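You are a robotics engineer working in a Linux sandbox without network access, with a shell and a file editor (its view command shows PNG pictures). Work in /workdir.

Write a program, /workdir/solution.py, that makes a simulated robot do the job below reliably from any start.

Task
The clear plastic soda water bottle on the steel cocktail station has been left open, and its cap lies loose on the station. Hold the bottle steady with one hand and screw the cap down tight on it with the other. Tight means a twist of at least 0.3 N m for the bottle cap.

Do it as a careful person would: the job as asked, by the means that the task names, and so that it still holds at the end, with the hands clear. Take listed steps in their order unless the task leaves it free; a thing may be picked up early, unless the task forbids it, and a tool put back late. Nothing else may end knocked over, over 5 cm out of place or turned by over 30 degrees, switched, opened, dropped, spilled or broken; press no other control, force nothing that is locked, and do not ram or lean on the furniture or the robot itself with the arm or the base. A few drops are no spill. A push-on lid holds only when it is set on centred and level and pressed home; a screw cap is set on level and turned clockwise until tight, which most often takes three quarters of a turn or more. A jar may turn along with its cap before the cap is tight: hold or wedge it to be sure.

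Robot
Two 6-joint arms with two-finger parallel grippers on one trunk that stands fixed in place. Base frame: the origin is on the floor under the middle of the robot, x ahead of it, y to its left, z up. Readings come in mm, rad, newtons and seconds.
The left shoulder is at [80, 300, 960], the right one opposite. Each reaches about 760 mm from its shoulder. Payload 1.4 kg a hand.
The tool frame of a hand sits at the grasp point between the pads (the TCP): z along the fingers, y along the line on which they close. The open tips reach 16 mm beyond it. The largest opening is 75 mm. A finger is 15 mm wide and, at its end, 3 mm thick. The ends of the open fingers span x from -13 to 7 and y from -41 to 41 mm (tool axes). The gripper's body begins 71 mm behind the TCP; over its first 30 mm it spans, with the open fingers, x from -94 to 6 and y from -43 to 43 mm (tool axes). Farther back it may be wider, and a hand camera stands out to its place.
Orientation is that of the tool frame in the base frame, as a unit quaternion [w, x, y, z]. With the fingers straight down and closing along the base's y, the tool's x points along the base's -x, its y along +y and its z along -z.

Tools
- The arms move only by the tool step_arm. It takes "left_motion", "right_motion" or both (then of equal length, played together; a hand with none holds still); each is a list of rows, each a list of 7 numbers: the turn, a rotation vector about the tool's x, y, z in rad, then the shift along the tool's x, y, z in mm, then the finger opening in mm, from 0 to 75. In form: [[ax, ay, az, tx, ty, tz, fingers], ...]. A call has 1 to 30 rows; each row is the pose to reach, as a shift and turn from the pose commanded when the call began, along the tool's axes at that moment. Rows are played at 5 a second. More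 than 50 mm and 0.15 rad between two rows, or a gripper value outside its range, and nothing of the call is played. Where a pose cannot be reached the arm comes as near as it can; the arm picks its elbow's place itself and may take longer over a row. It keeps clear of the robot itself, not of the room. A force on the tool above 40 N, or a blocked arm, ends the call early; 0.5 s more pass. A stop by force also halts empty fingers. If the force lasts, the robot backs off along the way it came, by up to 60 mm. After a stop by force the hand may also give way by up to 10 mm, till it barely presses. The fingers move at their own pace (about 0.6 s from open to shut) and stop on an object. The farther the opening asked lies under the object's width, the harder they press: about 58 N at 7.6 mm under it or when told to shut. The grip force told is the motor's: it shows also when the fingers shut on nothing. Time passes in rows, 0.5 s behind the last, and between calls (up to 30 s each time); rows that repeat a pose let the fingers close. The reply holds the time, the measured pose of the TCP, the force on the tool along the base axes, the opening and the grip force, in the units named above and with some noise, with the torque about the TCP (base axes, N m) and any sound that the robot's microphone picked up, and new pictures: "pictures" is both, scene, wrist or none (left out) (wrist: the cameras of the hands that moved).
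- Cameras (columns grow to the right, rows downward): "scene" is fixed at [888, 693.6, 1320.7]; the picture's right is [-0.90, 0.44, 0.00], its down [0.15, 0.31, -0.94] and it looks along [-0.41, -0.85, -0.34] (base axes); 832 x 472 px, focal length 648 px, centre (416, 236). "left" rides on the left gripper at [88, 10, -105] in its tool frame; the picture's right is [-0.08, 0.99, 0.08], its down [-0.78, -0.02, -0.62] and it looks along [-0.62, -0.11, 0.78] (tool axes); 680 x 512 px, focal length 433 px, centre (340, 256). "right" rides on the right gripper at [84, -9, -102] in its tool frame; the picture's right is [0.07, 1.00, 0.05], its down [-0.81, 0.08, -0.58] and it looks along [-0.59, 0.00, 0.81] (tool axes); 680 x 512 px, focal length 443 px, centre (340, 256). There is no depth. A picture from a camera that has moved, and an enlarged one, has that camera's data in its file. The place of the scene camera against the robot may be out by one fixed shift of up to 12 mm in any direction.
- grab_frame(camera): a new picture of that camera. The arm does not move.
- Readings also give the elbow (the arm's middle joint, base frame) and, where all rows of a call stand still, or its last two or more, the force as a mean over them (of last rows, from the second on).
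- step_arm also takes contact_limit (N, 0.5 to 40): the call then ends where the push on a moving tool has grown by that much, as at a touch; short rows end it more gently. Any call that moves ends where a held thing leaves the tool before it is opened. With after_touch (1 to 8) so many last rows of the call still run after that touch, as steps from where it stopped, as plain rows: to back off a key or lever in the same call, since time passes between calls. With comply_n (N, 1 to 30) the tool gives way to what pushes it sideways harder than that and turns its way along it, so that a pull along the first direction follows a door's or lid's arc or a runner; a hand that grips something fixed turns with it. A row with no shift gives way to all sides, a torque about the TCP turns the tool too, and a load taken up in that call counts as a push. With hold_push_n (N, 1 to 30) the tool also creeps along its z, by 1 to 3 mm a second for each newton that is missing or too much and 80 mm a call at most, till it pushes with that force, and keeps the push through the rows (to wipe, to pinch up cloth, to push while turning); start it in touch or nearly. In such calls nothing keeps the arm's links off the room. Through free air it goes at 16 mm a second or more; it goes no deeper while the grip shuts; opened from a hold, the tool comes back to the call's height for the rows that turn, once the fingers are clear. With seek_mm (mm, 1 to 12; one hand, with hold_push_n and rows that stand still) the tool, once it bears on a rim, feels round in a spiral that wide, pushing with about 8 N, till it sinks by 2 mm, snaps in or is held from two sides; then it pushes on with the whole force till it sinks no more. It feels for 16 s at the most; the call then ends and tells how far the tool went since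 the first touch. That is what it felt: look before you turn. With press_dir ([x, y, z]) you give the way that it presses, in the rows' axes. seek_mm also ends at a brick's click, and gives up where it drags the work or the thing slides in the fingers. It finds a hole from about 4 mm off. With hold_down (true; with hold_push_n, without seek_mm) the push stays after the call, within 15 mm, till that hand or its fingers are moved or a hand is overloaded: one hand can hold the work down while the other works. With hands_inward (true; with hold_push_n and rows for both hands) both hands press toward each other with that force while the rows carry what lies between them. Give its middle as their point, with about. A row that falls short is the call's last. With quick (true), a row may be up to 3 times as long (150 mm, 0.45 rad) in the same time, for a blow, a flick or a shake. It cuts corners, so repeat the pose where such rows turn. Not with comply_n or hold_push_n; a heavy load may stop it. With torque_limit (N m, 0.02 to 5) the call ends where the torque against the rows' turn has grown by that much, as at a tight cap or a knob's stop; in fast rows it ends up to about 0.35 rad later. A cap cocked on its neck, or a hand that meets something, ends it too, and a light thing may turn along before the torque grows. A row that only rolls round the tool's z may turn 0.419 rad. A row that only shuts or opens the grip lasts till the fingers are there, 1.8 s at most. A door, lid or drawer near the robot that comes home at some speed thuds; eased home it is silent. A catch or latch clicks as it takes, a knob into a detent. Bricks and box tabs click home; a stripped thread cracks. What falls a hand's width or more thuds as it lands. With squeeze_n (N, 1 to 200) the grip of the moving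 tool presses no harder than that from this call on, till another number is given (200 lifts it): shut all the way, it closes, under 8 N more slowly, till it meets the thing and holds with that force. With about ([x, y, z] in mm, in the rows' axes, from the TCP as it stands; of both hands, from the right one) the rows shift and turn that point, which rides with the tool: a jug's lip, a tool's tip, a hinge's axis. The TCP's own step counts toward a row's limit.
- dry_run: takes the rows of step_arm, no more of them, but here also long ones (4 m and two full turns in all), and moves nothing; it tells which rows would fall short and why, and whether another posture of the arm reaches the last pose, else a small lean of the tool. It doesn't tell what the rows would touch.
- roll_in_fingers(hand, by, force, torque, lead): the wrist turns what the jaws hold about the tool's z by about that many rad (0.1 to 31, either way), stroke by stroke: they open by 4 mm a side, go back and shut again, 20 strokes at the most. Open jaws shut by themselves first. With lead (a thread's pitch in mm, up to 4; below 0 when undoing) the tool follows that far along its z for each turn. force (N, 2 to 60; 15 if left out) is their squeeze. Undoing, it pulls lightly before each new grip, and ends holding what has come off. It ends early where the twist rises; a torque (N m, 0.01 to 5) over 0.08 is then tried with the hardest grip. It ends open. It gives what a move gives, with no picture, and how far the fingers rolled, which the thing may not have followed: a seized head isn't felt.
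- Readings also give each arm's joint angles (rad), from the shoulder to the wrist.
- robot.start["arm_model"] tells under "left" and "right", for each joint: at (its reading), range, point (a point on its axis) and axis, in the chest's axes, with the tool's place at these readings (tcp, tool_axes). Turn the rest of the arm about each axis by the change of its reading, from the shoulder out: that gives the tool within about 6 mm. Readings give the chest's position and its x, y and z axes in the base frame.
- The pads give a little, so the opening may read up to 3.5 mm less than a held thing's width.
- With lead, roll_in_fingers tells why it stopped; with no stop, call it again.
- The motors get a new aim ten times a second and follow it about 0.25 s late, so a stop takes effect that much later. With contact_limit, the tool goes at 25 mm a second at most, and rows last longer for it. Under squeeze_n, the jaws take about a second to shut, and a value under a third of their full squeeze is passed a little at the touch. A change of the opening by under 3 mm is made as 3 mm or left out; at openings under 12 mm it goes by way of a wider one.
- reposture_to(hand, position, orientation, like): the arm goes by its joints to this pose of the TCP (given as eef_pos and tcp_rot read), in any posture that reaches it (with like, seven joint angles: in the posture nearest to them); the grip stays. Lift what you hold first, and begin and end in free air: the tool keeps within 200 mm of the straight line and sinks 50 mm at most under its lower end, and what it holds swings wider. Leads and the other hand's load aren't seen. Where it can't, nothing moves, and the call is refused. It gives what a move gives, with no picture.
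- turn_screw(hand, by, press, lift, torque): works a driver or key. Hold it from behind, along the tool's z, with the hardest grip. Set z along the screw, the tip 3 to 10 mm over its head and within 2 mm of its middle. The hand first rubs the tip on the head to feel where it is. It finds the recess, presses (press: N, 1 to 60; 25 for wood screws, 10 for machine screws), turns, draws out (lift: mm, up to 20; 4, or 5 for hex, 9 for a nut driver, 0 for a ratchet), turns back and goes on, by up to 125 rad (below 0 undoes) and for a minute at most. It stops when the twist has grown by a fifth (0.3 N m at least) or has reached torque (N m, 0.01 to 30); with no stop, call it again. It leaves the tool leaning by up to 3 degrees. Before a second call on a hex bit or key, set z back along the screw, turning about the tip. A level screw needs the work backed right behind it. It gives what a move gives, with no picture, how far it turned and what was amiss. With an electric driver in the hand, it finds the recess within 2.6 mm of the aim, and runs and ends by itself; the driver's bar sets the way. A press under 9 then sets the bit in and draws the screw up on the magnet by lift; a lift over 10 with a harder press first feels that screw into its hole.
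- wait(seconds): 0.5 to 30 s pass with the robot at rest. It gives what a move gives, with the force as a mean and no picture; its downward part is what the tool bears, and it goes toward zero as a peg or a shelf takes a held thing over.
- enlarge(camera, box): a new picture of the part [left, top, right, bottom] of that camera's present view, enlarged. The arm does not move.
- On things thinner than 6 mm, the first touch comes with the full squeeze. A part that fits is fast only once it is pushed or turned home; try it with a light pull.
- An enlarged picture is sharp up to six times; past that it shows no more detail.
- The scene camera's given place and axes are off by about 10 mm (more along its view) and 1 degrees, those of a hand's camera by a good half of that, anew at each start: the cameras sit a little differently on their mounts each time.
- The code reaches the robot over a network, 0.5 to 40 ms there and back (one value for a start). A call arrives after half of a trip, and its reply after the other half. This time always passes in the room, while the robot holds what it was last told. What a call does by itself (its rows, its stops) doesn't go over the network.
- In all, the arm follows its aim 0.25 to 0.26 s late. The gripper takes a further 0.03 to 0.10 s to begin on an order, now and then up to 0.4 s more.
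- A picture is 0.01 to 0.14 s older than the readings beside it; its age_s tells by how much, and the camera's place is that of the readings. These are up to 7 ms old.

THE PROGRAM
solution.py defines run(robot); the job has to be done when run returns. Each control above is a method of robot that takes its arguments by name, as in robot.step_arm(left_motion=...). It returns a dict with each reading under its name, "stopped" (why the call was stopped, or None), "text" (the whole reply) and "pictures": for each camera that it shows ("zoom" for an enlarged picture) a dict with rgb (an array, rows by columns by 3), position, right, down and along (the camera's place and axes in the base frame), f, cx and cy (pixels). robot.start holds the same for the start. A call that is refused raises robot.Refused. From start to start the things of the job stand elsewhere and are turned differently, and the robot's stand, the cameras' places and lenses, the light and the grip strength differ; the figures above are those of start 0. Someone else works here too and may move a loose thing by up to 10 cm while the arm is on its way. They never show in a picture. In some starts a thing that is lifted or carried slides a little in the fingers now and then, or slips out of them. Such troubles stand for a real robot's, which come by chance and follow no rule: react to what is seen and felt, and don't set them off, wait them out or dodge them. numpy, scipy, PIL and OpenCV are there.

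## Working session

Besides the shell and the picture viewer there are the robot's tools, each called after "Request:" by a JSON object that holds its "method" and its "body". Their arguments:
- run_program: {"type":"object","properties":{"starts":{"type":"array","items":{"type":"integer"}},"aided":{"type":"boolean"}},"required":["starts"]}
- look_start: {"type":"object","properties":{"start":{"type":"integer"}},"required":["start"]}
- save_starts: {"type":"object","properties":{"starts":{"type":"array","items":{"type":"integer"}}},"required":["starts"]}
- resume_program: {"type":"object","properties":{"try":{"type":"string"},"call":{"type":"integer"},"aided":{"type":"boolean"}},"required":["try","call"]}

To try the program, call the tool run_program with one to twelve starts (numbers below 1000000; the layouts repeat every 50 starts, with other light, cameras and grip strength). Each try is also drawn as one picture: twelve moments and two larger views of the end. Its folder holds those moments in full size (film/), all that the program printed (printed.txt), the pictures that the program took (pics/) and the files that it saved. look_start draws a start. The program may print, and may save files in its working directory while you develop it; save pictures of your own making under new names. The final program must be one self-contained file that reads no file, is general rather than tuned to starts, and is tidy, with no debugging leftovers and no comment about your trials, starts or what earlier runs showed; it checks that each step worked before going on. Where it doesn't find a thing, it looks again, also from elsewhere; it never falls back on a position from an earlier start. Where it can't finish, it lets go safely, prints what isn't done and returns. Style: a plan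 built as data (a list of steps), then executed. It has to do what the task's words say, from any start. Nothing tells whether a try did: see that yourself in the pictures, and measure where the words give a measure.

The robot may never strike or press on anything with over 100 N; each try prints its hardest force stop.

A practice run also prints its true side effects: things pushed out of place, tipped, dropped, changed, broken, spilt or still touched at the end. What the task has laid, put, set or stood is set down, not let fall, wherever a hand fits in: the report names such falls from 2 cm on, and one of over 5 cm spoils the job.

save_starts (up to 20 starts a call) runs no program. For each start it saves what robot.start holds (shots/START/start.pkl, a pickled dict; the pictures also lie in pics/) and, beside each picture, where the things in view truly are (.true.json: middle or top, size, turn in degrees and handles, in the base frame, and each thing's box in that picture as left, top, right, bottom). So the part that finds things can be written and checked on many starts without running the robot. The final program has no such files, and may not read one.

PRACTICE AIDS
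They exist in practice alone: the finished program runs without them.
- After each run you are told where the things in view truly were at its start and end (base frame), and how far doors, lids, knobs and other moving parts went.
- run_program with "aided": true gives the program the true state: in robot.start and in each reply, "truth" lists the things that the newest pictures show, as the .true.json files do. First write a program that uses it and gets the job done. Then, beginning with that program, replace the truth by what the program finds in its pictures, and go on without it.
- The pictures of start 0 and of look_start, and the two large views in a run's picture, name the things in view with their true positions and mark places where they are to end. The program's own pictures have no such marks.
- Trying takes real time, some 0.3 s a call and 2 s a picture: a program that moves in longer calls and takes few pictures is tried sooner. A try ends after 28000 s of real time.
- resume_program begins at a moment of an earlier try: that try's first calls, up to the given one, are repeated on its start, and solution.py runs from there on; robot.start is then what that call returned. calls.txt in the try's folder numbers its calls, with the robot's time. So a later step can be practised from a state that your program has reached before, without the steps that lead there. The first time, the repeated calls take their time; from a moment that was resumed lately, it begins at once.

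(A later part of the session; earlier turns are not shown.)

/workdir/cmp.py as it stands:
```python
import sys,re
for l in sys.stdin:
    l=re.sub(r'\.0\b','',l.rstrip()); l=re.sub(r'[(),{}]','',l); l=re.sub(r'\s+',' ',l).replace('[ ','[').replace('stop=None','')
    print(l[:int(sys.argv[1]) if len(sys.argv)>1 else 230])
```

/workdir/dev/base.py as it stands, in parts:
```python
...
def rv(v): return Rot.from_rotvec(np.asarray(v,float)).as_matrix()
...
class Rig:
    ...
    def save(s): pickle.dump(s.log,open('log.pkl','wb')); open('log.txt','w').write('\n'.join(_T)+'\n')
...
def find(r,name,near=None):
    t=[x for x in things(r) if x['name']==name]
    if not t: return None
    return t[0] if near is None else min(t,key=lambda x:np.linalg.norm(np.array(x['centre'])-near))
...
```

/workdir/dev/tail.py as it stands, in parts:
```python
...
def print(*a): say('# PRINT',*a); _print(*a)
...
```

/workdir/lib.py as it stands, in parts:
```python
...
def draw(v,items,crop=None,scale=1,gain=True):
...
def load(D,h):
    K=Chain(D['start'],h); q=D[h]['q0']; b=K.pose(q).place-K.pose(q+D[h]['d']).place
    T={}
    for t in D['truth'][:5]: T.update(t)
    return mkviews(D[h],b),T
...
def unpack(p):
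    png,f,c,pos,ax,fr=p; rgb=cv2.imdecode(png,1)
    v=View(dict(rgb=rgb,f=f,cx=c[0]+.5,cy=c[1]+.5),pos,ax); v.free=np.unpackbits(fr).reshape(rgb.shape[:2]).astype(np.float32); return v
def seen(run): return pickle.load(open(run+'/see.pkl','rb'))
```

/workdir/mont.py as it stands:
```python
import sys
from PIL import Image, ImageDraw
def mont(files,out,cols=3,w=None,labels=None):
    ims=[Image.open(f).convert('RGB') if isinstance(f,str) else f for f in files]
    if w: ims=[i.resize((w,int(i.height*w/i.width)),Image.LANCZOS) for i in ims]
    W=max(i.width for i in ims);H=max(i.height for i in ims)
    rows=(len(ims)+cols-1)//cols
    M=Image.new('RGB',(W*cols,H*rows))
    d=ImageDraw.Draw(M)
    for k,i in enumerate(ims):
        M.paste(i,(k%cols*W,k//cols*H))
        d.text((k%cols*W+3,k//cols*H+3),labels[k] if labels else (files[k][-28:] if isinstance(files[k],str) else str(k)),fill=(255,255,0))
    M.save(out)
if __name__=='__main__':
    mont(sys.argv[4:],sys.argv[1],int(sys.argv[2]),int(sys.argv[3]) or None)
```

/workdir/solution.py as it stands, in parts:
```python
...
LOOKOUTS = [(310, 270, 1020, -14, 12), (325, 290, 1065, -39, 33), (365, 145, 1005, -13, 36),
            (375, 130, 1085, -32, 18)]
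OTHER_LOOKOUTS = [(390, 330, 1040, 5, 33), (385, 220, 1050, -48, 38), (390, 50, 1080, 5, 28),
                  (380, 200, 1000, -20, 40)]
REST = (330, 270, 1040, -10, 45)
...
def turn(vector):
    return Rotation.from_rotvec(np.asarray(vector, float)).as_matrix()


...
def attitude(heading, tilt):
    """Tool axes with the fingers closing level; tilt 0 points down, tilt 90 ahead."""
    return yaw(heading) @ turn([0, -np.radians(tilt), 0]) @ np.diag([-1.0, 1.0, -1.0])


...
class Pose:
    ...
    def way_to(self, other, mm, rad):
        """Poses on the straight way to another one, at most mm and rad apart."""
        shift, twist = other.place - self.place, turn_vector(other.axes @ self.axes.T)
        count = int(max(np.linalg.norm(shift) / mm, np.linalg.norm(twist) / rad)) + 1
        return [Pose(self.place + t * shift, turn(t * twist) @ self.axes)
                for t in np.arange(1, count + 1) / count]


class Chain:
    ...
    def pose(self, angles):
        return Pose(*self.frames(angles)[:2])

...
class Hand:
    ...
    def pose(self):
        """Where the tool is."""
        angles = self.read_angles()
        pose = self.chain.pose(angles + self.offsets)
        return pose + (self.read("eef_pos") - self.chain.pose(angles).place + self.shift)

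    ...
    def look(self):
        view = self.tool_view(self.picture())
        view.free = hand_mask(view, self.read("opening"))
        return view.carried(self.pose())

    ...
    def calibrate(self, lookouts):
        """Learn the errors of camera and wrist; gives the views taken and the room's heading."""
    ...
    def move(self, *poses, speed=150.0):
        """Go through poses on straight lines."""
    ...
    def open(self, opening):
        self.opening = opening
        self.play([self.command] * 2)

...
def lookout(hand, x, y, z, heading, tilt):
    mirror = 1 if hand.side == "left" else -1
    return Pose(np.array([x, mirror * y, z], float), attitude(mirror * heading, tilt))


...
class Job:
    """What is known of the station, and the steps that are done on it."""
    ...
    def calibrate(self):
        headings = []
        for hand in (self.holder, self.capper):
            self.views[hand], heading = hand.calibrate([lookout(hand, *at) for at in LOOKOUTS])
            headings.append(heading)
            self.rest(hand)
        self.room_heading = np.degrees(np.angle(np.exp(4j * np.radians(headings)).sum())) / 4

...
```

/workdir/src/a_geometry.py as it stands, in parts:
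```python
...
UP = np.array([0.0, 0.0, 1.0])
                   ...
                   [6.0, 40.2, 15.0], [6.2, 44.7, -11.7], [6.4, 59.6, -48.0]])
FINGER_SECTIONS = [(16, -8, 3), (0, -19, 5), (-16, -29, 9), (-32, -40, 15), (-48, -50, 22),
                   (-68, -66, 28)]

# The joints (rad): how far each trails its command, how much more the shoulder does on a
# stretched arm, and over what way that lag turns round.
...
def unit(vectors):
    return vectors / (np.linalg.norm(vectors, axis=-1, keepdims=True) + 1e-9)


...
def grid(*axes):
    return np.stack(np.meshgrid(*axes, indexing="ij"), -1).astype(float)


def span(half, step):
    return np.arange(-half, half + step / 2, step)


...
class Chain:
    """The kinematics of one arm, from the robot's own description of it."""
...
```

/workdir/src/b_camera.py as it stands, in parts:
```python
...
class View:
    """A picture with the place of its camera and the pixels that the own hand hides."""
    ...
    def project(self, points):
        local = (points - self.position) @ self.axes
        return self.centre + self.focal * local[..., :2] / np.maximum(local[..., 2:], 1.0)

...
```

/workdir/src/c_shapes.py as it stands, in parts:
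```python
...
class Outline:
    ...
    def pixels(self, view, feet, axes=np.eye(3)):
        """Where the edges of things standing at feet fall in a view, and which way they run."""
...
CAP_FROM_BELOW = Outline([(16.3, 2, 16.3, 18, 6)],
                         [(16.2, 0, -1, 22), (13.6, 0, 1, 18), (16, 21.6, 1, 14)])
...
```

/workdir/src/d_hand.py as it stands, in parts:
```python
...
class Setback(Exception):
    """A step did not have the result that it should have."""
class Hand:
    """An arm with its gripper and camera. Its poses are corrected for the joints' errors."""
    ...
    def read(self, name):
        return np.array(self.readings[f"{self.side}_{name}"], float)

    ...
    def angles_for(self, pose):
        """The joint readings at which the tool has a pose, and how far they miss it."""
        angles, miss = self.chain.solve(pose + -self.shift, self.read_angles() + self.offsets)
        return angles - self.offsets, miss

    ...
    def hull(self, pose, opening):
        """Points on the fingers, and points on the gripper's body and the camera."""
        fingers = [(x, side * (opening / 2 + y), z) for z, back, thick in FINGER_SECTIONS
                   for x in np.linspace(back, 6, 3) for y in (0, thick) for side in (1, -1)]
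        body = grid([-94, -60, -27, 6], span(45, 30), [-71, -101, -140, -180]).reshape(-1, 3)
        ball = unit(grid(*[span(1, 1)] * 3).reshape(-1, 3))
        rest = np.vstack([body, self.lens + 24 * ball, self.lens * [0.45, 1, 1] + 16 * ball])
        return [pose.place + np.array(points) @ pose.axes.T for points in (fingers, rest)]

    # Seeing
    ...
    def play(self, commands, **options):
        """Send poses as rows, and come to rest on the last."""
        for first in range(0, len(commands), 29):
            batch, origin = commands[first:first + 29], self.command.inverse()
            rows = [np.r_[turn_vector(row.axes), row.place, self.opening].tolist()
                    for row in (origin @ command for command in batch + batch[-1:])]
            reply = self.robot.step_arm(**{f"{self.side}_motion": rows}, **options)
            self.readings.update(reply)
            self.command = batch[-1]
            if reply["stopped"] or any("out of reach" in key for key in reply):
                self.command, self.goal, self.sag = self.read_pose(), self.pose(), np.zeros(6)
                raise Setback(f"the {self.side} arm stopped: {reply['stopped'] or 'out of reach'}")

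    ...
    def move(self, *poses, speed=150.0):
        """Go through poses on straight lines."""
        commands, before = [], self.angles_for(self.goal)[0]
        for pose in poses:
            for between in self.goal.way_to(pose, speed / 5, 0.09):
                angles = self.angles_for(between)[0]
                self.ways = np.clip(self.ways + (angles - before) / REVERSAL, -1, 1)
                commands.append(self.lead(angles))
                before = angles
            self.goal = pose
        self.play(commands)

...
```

```bash
cd /workdir && cat > vm.py <<'E'
from lib import *
# vm.py run:idx,idx ... -> overlay montage
ims=[];lab=[]
for a in sys.argv[2:]:
    run,idx=a.split(':'); S=seen('runs/'+run)
    for i in (map(int,idx.split(',')) if idx else [i for i,s in enumerate(S) if s[0]=='NECK']):
        n,vs,args,res,tr=S[i]
        for pv in vs:
            v=unpack(pv); O=globals()[n]
            if len(res)==3:
                it=[(O.pixels(v,res[0],res[1])[0],(255,0,0))]
                if n=='NECK' and S[i-1][0]=='CAP_FROM_BELOW': it.append((CAP_FROM_BELOW.pixels(v,*S[i-1][3][:2])[0],(0,255,0)))
            else: it=[(O.pixels(v,res[0])[0],(255,0,0))]
            ims.append(draw(v,it)); lab.append(f'{run}:{i}')
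c=int(sys.argv[1]); mont(ims,'pics/m.png',c,min(680,1560//c),lab)
E
python3 vm.py 3 011_start0: 011_start17:; grep '^#' runs/011_start17/log.txt | python3 cmp.py 150 | head -24
```

```text
# cal right [-0.5 -1.7 -0.5] [-2.2 -4.5 0.3] lens [83.1 -9.7 -106.5] room -6.1
# cal left [0.6 0.9 -2. ] [2.5 -4.2 -0.6] lens [75.8 15.7 -93.3] room -7.1
# 0 search BOTTLE v4 [495.4 -65.3 785.5] s0.51 moved err[0.4 4.7 1.5] 14.2s
# 1 search BOTTLE v4 [498.2 -71.9 784.8] s0.43 moved err[3.2 -1.9 0.8] 0.3s
# edge -6.6 [408. -55.2 785.5] depth 88
# 2 search STILL_WATER v4 [447.4 -250.4 787.6] s0.39 moved err[2.4 2.6 3.6] 1.0s
# best there is no room to take the bottle 15 18 28.320578615223894 0.1s
# 3 search BOTTLE v1 [492.1 -65.9 788.4] s0.63 moved[-3.2 -0.6 2.9] err[-2.9 4.1 4.4] 0.2s
# 4 search BOTTLE v1 [489.9 -69.9 784.9] s0.53 moved[-2.2 -3.9 -3.5] err[-5.1 0.1 0.9] 0.1s
# 5 search CAP v4 [519.7 67.4 782.8] s0.44 moved err[0.7 4.4 -1.2] 1.5s
# best there is no room to take the cap 80 20 -26.848992491764516 36 0.2s
# 6 search CAP v1 [520.6 64.4 785. ] s0.73 moved[0.9 -3.1 2.3] err[1.6 1.4 1. ] 0.2s
# 7 search CAP v1 [519.5 65.3 785.8] s0.73 moved[-1.2 0.9 0.7] err[0.5 2.3 1.8] 0.2s
# best there is no free place for the cap 9 12 array[480.8 69.8 785.8] 0.3s
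# best there is no room to take the cap 8 18.2 -10.797914966035528 80 0.0s
# 8 search CAP v1 [481.2 69.1 786. ] s0.75 moved[0.8 0.1 3. ] err[1.2 3.1 2. ] 0.2s
# 9 search CAP v1 [481.9 70.8 785.4] s0.76 moved[0.7 1.7 -0.6] err[1.9 4.8 1.4] 0.2s
# best the neck is out of reach 17 45.00000000000001 array[489.9 -69.9 788.4] 28.320578615223894 [-25.72044261340391 -33.22044261340391 -40.7204426134
# best 4 12 0 0.0s
# 10 measure CAP_FROM_BELOW [485.1 -67.2 1037.7] lean[0.2 -0.1] s0.74 moved[-3.6 2.1 -0.2] 0.5s B[494. -70. 902.] y-137 t0 C[487. -73. 1045.] y120 t1
# 11 measure NECK [497.9 -68.1 1025.8] lean[-0.3 -0.7] s0.61 moved[8. 1.8 2.4] 0.5s B[494. -70. 902.] y-137 t0 C[487. -73. 1045.] y120 t1
# 12 measure CAP_FROM_BELOW [499.8 -70.9 1034.2] lean[0.1 -0.7] s0.51 moved[2.7 -1.5 1.1] 0.2s B[494. -70. 902.] y-137 t0 C[498. -76. 1040.] y119 t1
# 13 measure NECK [506.9 -72.3 1029.6] lean[3. -3.] s0.54 moved[9. -4.2 3.8] 0.4s B[494. -70. 902.] y-137 t0 C[498. -76. 1040.] y119 t1
# PRINT Could not set the cap on the neck: the cap does not go down on the neck.
```

View /workdir/pics/m.png

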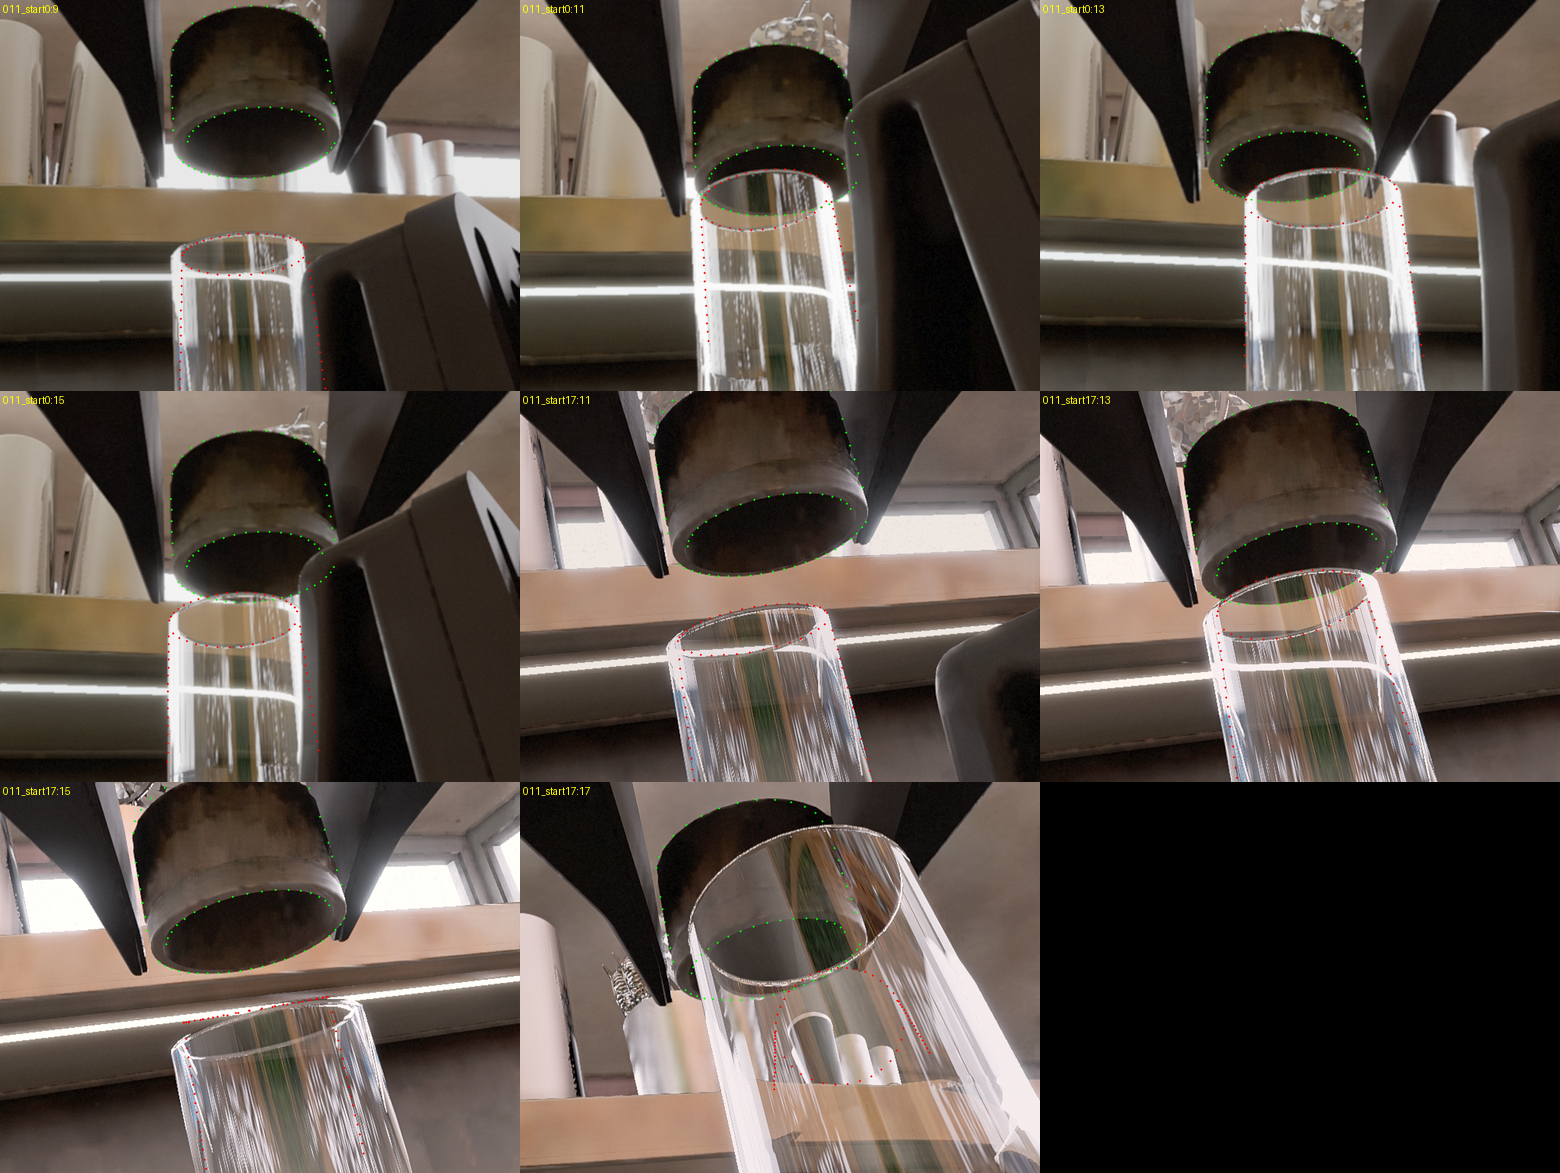

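```bash
cd /workdir && cat > dev/e8.py <<'E'
def run(robot):
    import pickle
    j=Job(robot); j.calibrate(); L,R=j.capper,j.holder; out=[]
    R.move(Pose(np.array([430.,-40,1130]),attitude(0,90)))
    for o in (75,53,35):
        R.open(o)
        for P in (Pose(np.array([350.,170,1210]),attitude(-90,50)),):
            L.move(Pose(np.array([350.,220,1150]),attitude(-50,50)),P) if o==75 else None
            v=L.look(); out.append((v.rgb,v.focal,v.centre,v.position,v.axes,R.pose().place,R.pose().axes,o,R.lens))
    R.move(Pose(np.array([430.,-20,1180]),attitude(0,90)@turn([0,0,1.57])))
    for o in (35,53,75):
        R.open(o); v=L.look(); out.append((v.rgb,v.focal,v.centre,v.position,v.axes,R.pose().place,R.pose().axes,o,R.lens))
    pickle.dump(out,open('h.pkl','wb'))
E
cat src/*.py dev/e8.py > solution.py
```

```text
(no output)
```

Request:
{"method": "run_program", "body": {"starts": [0], "aided": true}}

```text
start 0: the program crashed; ended at 25 s after 21 calls; force stops 0; side effects: none; picture: runs/012_start0/film.png
truly, at the start (base frame, mm): soda water bottle middle [682.0, -74.0, 901.0], turned -1.0 degrees; still water bottle middle [653.0, -226.0, 875.0], turned -111.0 degrees; bottle cap middle [653.0, -226.0, 960.0], turned -111.0 degrees; lime juice bottle middle [672.0, -451.0, 871.0], turned -83.0 degrees; bottle cap middle [672.0, -451.0, 950.0], turned -83.0 degrees; bottle cap middle [659.0, 103.0, 794.0], turned 140.0 degrees; sugar syrup bottle middle [671.0, -572.0, 904.0], turned -46.0 degrees; bottle cap middle [671.0, -572.0, 1017.0], turned -46.0 degrees; whisky bottle middle [746.0, -566.0, 913.0], turned 89.0 degrees
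truly, at the end (base frame, mm): soda water bottle middle [682.0, -74.0, 901.0], turned -1.0 degrees; bottle cap middle [653.0, -226.0, 960.0], turned -111.0 degrees; still water bottle middle [653.0, -226.0, 875.0], turned -111.0 degrees; bottle cap middle [659.0, 103.0, 794.0], turned 140.0 degrees
Traceback (most recent call last):
  File "solution.py", line 959, in run
    L.move(Pose(np.array([350.,220,1150]),attitude(-50,50)),P) if o==75 else None
    ~~~~~~^^^^^^^^^^^^^^^^^^^^^^^^^^^^^^^^^^^^^^^^^^^^^^^^^^^^
  File "solution.py", line 543, in move
    self.play(commands)
    ~~~~~~~~~^^^^^^^^^^
  File "solution.py", line 520, in play
    reply = self.robot.step_arm(**{f"{self.side}_motion": rows}, **options)
Refused: row 12 steps farther than a row can; nothing moved
```

```bash
cd /workdir && cat > t9.py <<'E'
from lib import *
ims=[]
for k,(rgb,f,c,pos,ax,p,R,o,lens) in enumerate(pickle.load(open('runs/012_start0/h.pkl','rb'))):
    v=View(dict(rgb=rgb,f=f,cx=c[0]+.5,cy=c[1]+.5),pos,ax); s=2
    G=grid(np.arange(-120,120,1/s),np.arange(-220,40,1/s))
    a=0 if k<3 else 1
    P=p+G[...,:1]*R[:,a]+G[...,1:]*R[:,2]+(0 if k<3 else -44*R[:,0])
    print(R.T@(pos-p))
    px=v.project(P).astype(np.float32)
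    im=cv2.remap((255*(rgb/255.)**.5).astype(np.uint8),px[...,0],px[...,1],cv2.INTER_CUBIC)
    for y in range(0,240,20):
        for x in range(0,260,20): cv2.circle(im,(x*s,y*s),2 if y==120 or x==220 else 1,(255,0,0),-1)
    ims.append(Image.fromarray(im))
mont(ims,'pics/m.png',3,520)
E
python3 t9.py
```

```text
Traceback (most recent call last):
  File "/workdir/t9.py", line 3, in <module>
    for k,(rgb,f,c,pos,ax,p,R,o,lens) in enumerate(pickle.load(open('runs/012_start0/h.pkl','rb'))):
                                                               ~~~~^^^^^^^^^^^^^^^^^^^^^^^^^^^^^^
FileNotFoundError: [Errno 2] No such file or directory: 'runs/012_start0/h.pkl'
```

View /workdir/pics/m.png

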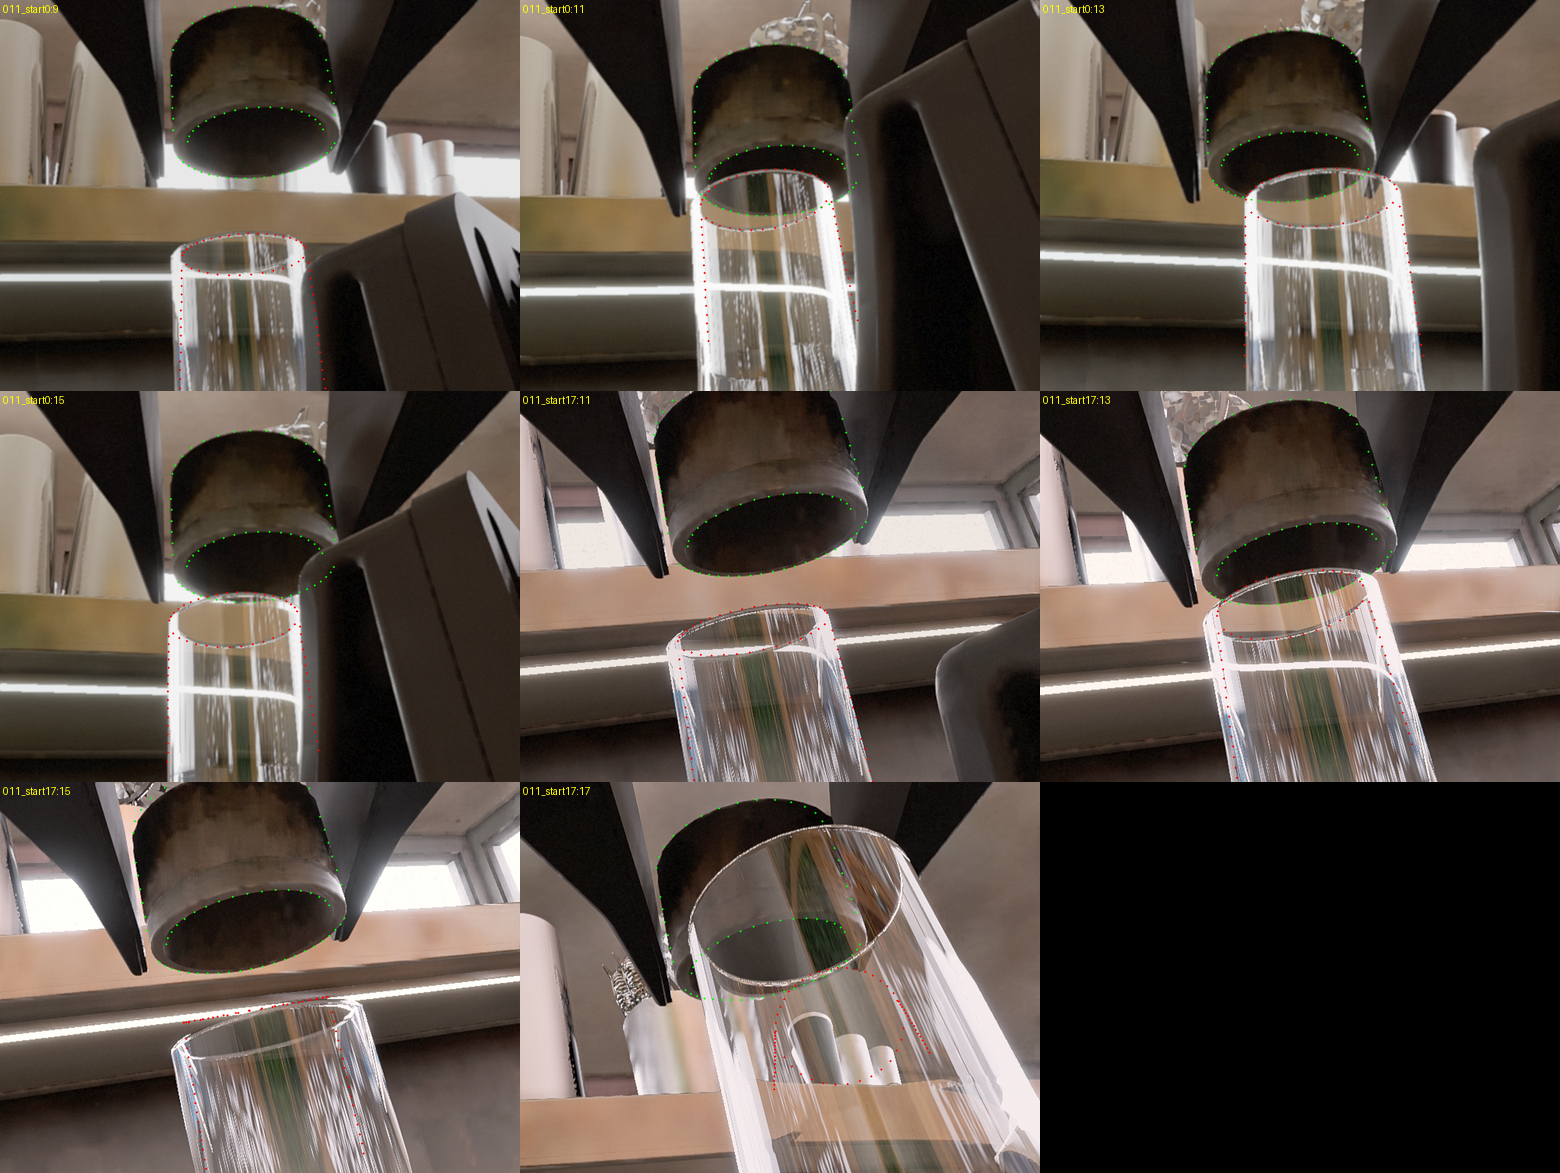

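```bash
cd /workdir && python3 - <<'E'
s=open('src/d_hand.py').read()
s=s.replace('''        """Send poses as rows, and come to rest on the last."""
''','''        """Send poses as rows, and come to rest on the last."""
        commands = [between for a, b in zip([self.command] + commands, commands)
                    for between in a.way_to(b, 48, 0.14)]
''')
s=s.replace('''        commands, before = [], self.angles_for(self.goal)[0]
''','''        if max(self.angles_for(pose)[1] for pose in poses) > 10:
            raise Setback(f"the {self.side} hand does not reach there")
        commands, before = [], self.angles_for(self.goal)[0]
''')
open('src/d_hand.py','w').write(s)
E
cat > t10.py <<'E'
from lib import *
st=pickle.load(open('shots/0/start.pkl','rb'))
class R: start=st
h=Hand(R,'left',dict(st))
for a in LOOKOUTS+OTHER_LOOKOUTS+[REST,(380,110,1060,-85,50)]: print(a,'%.1f'%h.angles_for(lookout(h,*a))[1],h.angles_for(lookout(h,*a))[0])
print(h.chain.limits.T)
E
python3 t10.py; sed -i 's/\[430.,-40,1130\]/[460.,-70,1020]/; s/\[350.,170,1210\]),attitude(-90,50)/[390.,110,1060]),attitude(-85,50)/; s/\[350.,220,1150\]/[350.,220,1060]/; s/\[430.,-20,1180\]/[460.,-40,1060]/' dev/e8.py; cat src/*.py dev/e8.py > solution.py
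```

```text
(310, 270, 1020, -14, 12) 0.0 [ 0.1 -0.1  1.7  1.3  1.5 -0.1]
(325, 290, 1065, -39, 33) 0.0 [-0.1 -0.3  1.7  1.2  1.2 -0.7]
(365, 145, 1005, -13, 36) 0.0 [ 0.5 -0.1  1.9  0.7  1.7  0.2]
(375, 130, 1085, -32, 18) 15.7 [ 0.5  0.3  1.   1.5  1.6 -0.1]
(390, 330, 1040, 5, 33) 0.0 [-0.1 -0.1  1.8  0.9  1.6 -0. ]
(385, 220, 1050, -48, 38) 0.0 [ 0.1 -0.1  1.7  1.   1.1 -0.6]
(390, 50, 1080, 5, 28) 8.9 [0.7 0.5 0.8 1.5 1.9 0.7]
(380, 200, 1000, -20, 40) 0.0 [ 0.3 -0.2  2.1  0.6  1.5 -0. ]
(330, 270, 1040, -10, 45) 0.0 [ 0.1 -0.5  2.1  0.8  1.5 -0.1]
(380, 110, 1060, -85, 50) 0.0 [ 0.3  0.1  1.5  1.1  0.8 -1. ]
[[-2.5 -1.5  0.3 -1.5  0.1 -2. ]
 [ 2.9  2.   3.   1.5  3.   2. ]]
```

```bash
cd /workdir && sed -i 's/(375, 130, 1085, -32, 18)/(370, 130, 1065, -32, 26)/; s/(390, 50, 1080, 5, 28)/(380, 70, 1050, -5, 36)/; s/(310, 270, 1020, -14, 12)/(310, 270, 1020, -14, 15)/' src/a_geometry.py && python3 t10.py | head -7; cat src/*.py dev/e8.py > solution.py
```

```text
(310, 270, 1020, -14, 15) 0.0 [ 0.1 -0.1  1.8  1.2  1.5 -0.1]
(325, 290, 1065, -39, 33) 0.0 [-0.1 -0.3  1.7  1.2  1.2 -0.7]
(365, 145, 1005, -13, 36) 0.0 [ 0.5 -0.1  1.9  0.7  1.7  0.2]
(370, 130, 1065, -32, 26) 0.0 [ 0.5  0.1  1.4  1.2  1.5 -0.1]
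(390, 330, 1040, 5, 33) 0.0 [-0.1 -0.1  1.8  0.9  1.6 -0. ]
(385, 220, 1050, -48, 38) 0.0 [ 0.1 -0.1  1.7  1.   1.1 -0.6]
(380, 70, 1050, -5, 36) 0.0 [0.7 0.1 1.5 1.  1.9 0.5]
```

Request:
{"method": "run_program", "body": {"starts": [0], "aided": true}}

```text
start 0: the program ran to its end; ended at 39 s after 33 calls; force stops 0; side effects: none; picture: runs/013_start0/film.png
truly, at the start (base frame, mm): soda water bottle middle [682.0, -74.0, 901.0], turned -1.0 degrees; still water bottle middle [653.0, -226.0, 875.0], turned -111.0 degrees; bottle cap middle [653.0, -226.0, 960.0], turned -111.0 degrees; lime juice bottle middle [672.0, -451.0, 871.0], turned -83.0 degrees; bottle cap middle [672.0, -451.0, 950.0], turned -83.0 degrees; bottle cap middle [659.0, 103.0, 794.0], turned 140.0 degrees; sugar syrup bottle middle [671.0, -572.0, 904.0], turned -46.0 degrees; bottle cap middle [671.0, -572.0, 1017.0], turned -46.0 degrees; whisky bottle middle [746.0, -566.0, 913.0], turned 89.0 degrees
truly, at the end (base frame, mm): soda water bottle middle [682.0, -74.0, 901.0], turned -1.0 degrees; bottle cap middle [653.0, -226.0, 960.0], turned -111.0 degrees; still water bottle middle [653.0, -226.0, 875.0], turned -111.0 degrees; bottle cap middle [659.0, 103.0, 794.0], turned 140.0 degrees
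```

```bash
cd /workdir && rm pics/m.png; sed -i 's/012_/013_/' t9.py && python3 t9.py
```

```text
[-38.6 319.1 -62.9]
[-37.8 318.4 -65.6]
[-37.5 318.6 -65.6]
[288.    3.5 -66.8]
[287.9   2.8 -65.2]
[287.4   2.8 -66.4]
```

View /workdir/pics/m.png

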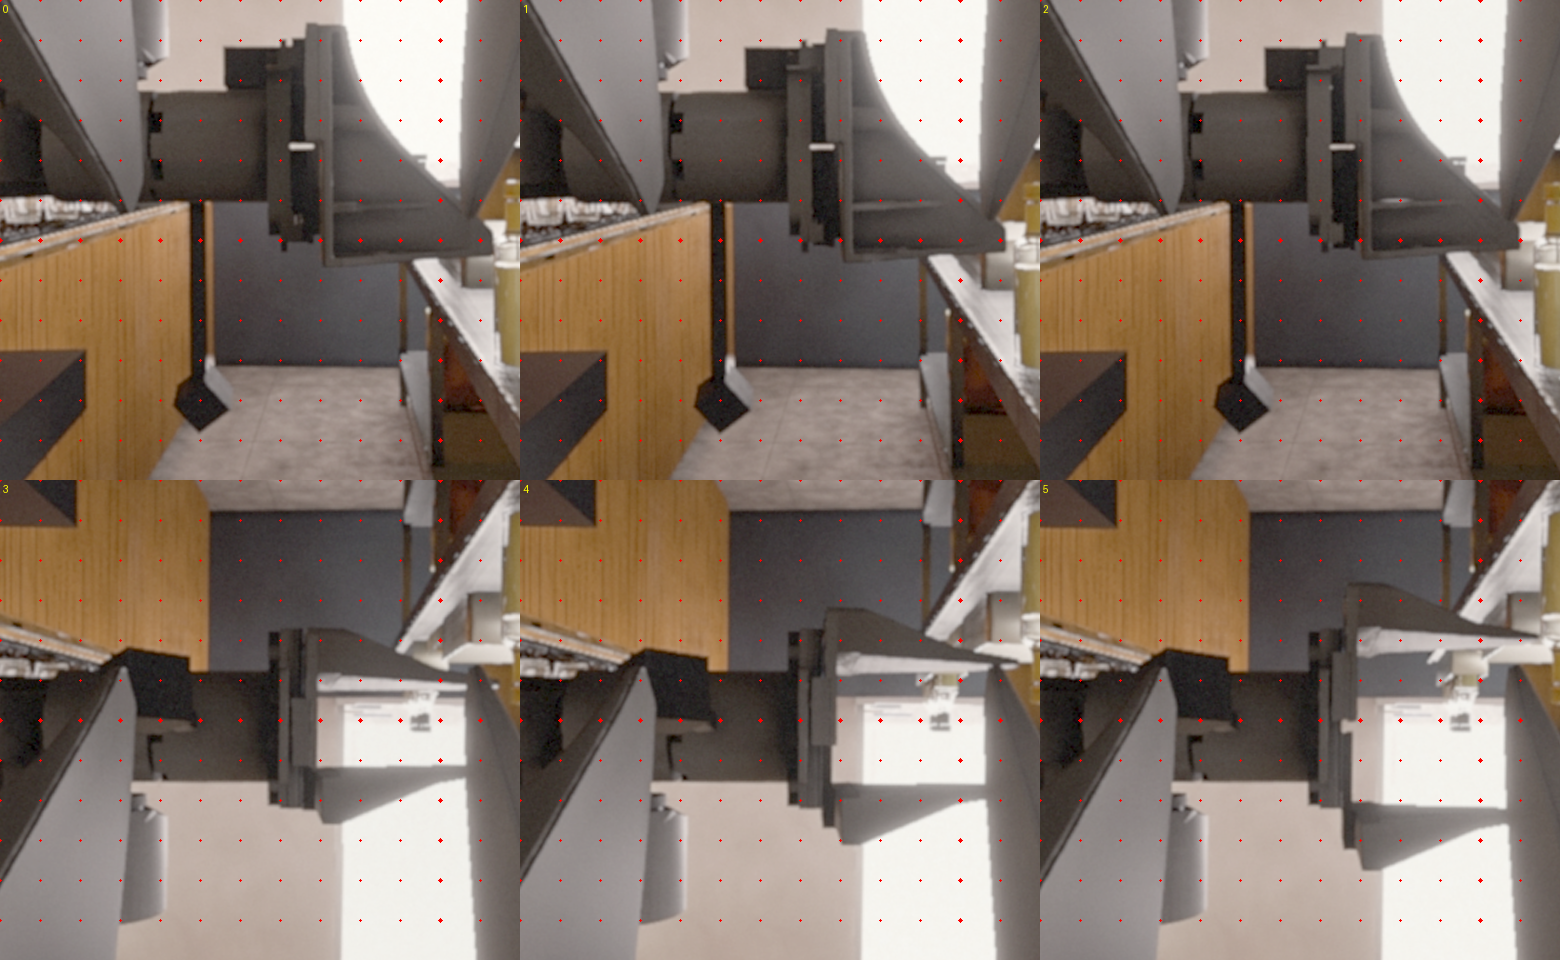

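```bash
cd /workdir && python3 - <<'E'
s=open('src/a_geometry.py').read()
a=s.index("FINGER_SECTIONS"); b=s.index("# The joints")
s=s[:a]+'''FINGER_SECTIONS = [(16, -8, 3), (0, -24, 5), (-16, -42, 9), (-32, -62, 16), (-48, -94, 25),
                   (-66, -94, 25)]

'''+s[b:]
open('src/a_geometry.py','w').write(s)
s=open('src/d_hand.py').read()
a=s.index("        fingers = [(x"); b=s.index("        return [pose.place")
s=s[:a]+'''        fingers = [(x, side * (opening / 2 + y), z) for z, back, thick in FINGER_SECTIONS
                   for x in np.linspace(back, 6, 5) for y in (0, thick) for side in (1, -1)]
        body = grid(span(50, 25) - 44, span(45, 30), [-71, -88, -106]).reshape(-1, 3)
        ball = unit(grid(*[span(1, 1)] * 3).reshape(-1, 3))
        rest = np.vstack([body, [-44, 0, -135] + 32 * ball, [-44, 0, -180] + 40 * ball,
                          self.lens + 22 * ball, self.lens + [5, 0, -20] + 22 * ball])
'''+s[b:]
open('src/d_hand.py','w').write(s)
E
sed -n '84,86p' runs/011_start0/calls.txt | cut -c1-300; cat > dev/e9.py <<'E'
def run(robot):
    g=Rig(robot); out=[]
    try:
        K=Chain(robot.start,'left') if 'arm_model' in robot.start else None
        p0,R0=g.cmd['left']; c=np.array([60,300.,0])
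        for name,ctr,amp in(('j1',c,1),('yaw',p0-R0[:,2]*186,3)):
          for a in [*np.arange(0,31,5),*np.arange(25,-31,-5),*np.arange(-25,31,5),-30,30,-60,0,60,0]:
            Q=rv([0,0,a*1e-3*amp])
            g.move({'left':(ctr+Q@(p0-ctr),Q@R0,None)},'w')
            p=pose(g.last,'left')[0]; C=find(g.last,'bottle cap',p)
            out.append(np.r_[a,p,C['centre'],C['yaw'],g.last['left_joint angles']])
    finally: np.save('w.npy',out)
E
cat src/a_geometry.py dev/base.py dev/e9.py > solution.py
```

```text
84 118.5 s step_arm
85 119.4 s step_arm
86 120.3 s step_arm
```

Request:
{"method": "resume_program", "body": {"try": "runs/011_start0", "call": 41, "aided": true}}

```text
start 0: the program ran to its end; ended at 144 s after 74 calls; force stops 0; side effects: soda station is still touched; soda station/cap is still touched; picture: runs/014_start0/film.png
truly, at the start (base frame, mm): soda water bottle middle [682.0, -74.0, 901.0], turned -1.0 degrees; still water bottle middle [653.0, -226.0, 875.0], turned -111.0 degrees; bottle cap middle [653.0, -226.0, 960.0], turned -111.0 degrees; lime juice bottle middle [672.0, -451.0, 871.0], turned -83.0 degrees; bottle cap middle [672.0, -451.0, 950.0], turned -83.0 degrees; bottle cap middle [659.0, 103.0, 794.0], turned 140.0 degrees; sugar syrup bottle middle [671.0, -572.0, 904.0], turned -46.0 degrees; bottle cap middle [671.0, -572.0, 1017.0], turned -46.0 degrees; whisky bottle middle [746.0, -566.0, 913.0], turned 89.0 degrees
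truly, at the end (base frame, mm): soda water bottle middle [682.0, -74.0, 901.0], turned -2.0 degrees; bottle cap middle [660.0, 104.0, 1063.0], turned 140.0 degrees; still water bottle middle [653.0, -226.0, 875.0], turned -111.0 degrees; bottle cap middle [653.0, -226.0, 960.0], turned -111.0 degrees; lime juice bottle middle [672.0, -451.0, 871.0], turned -83.0 degrees; bottle cap middle [672.0, -451.0, 950.0], turned -83.0 degrees; bar spoon middle [854.0, -412.0, 959.0], turned -144.0 degrees; rinse tin middle [877.0, -436.0, 871.0], turned 125.0 degrees; spill mat middle [1074.0, 177.0, 1158.0], turned 94.0 degrees
```

```bash
cd /workdir && python3 - <<'E'
from lib import *
W=np.load('runs/014_start0/w.npy')
for w in np.split(W,2):
    u=unit((w[0,1:4]-[60,300,0])*[1,1,0]); t=np.cross(UP,u); d=w[:,1:4]-w[:,4:7]
    f=lambda x:' '.join('%3.0f'%v for v in x)
    print('a  ',f(w[:,0])); print('p  ',f((w[:,1:4]-w[0,1:4])@t)); print('lat',f(d@t)); print('rad',f(d@u)); print('z  ',f(d[:,2]))
E
```

```text
a     0   5  10  15  20  25  30  25  20  15  10   5   0  -5 -10 -15 -20 -25 -30 -25 -20 -15 -10  -5   0   5  10  15  20  25  30 -30  30 -60   0  60   0
p     0   1   4   8  12  13  17  16  14  12  10   6   2   1  -4  -6 -11 -12 -16 -14 -13 -11  -8  -5  -2   1   5   8  12  15  17 -15  21 -36  -0  40   4
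lat   6   7   7   6   7   7   7   6   4   4   3   3   4   3   3   3   4   3   4   5   7   7   7   7   8   6   7   7   6   7   7   4   7   5   6   6   4
rad   9   9   9   9   9   9   9   9   9   9   9   9   9   9   9   9   9   9   9   9   9   9   9   9   9   9  10   9   9   9  10   9   9   9   9   8   9
z    -8  -8  -8  -8  -8  -8  -8  -8  -9  -7  -8  -8  -8  -7  -8  -9  -8  -8  -8  -8  -8  -8  -8  -8  -8  -7  -8  -8  -8  -8  -7  -8  -8  -8  -8  -8  -8
a     0   5  10  15  20  25  30  25  20  15  10   5   0  -5 -10 -15 -20 -25 -30 -25 -20 -15 -10  -5   0   5  10  15  20  25  30 -30  30 -60   0  60   0
p     0   1   4   6   8  10  12  11   9   7   4   2  -0  -2  -4  -7  -8 -12 -15 -14 -12 -10  -7  -6  -3  -1   2   3   6   9  11 -16  10 -31  -5  21  -4
lat   4   3   4   5   4   6   5   4   3   3   4   3   4   3   3   3   3   3   3   3   3   4   4   4   5   5   6   5   7   7   7   3   7   2   6   7   4
rad   9   9   9   9   9   9   9   9   9   9   9   9   9  10   9  10  10  10  10  10  10   9   9   9   9   9   9   9  10   9   9  10   9  10   9   9   9
z    -8  -8  -8  -8  -8  -8  -7  -8  -8  -8  -8  -8  -8  -8  -8  -8  -9  -8  -8  -8  -8  -8  -8  -8  -8  -8  -8  -8  -8  -8  -8  -8  -8  -9  -8  -7  -9
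```

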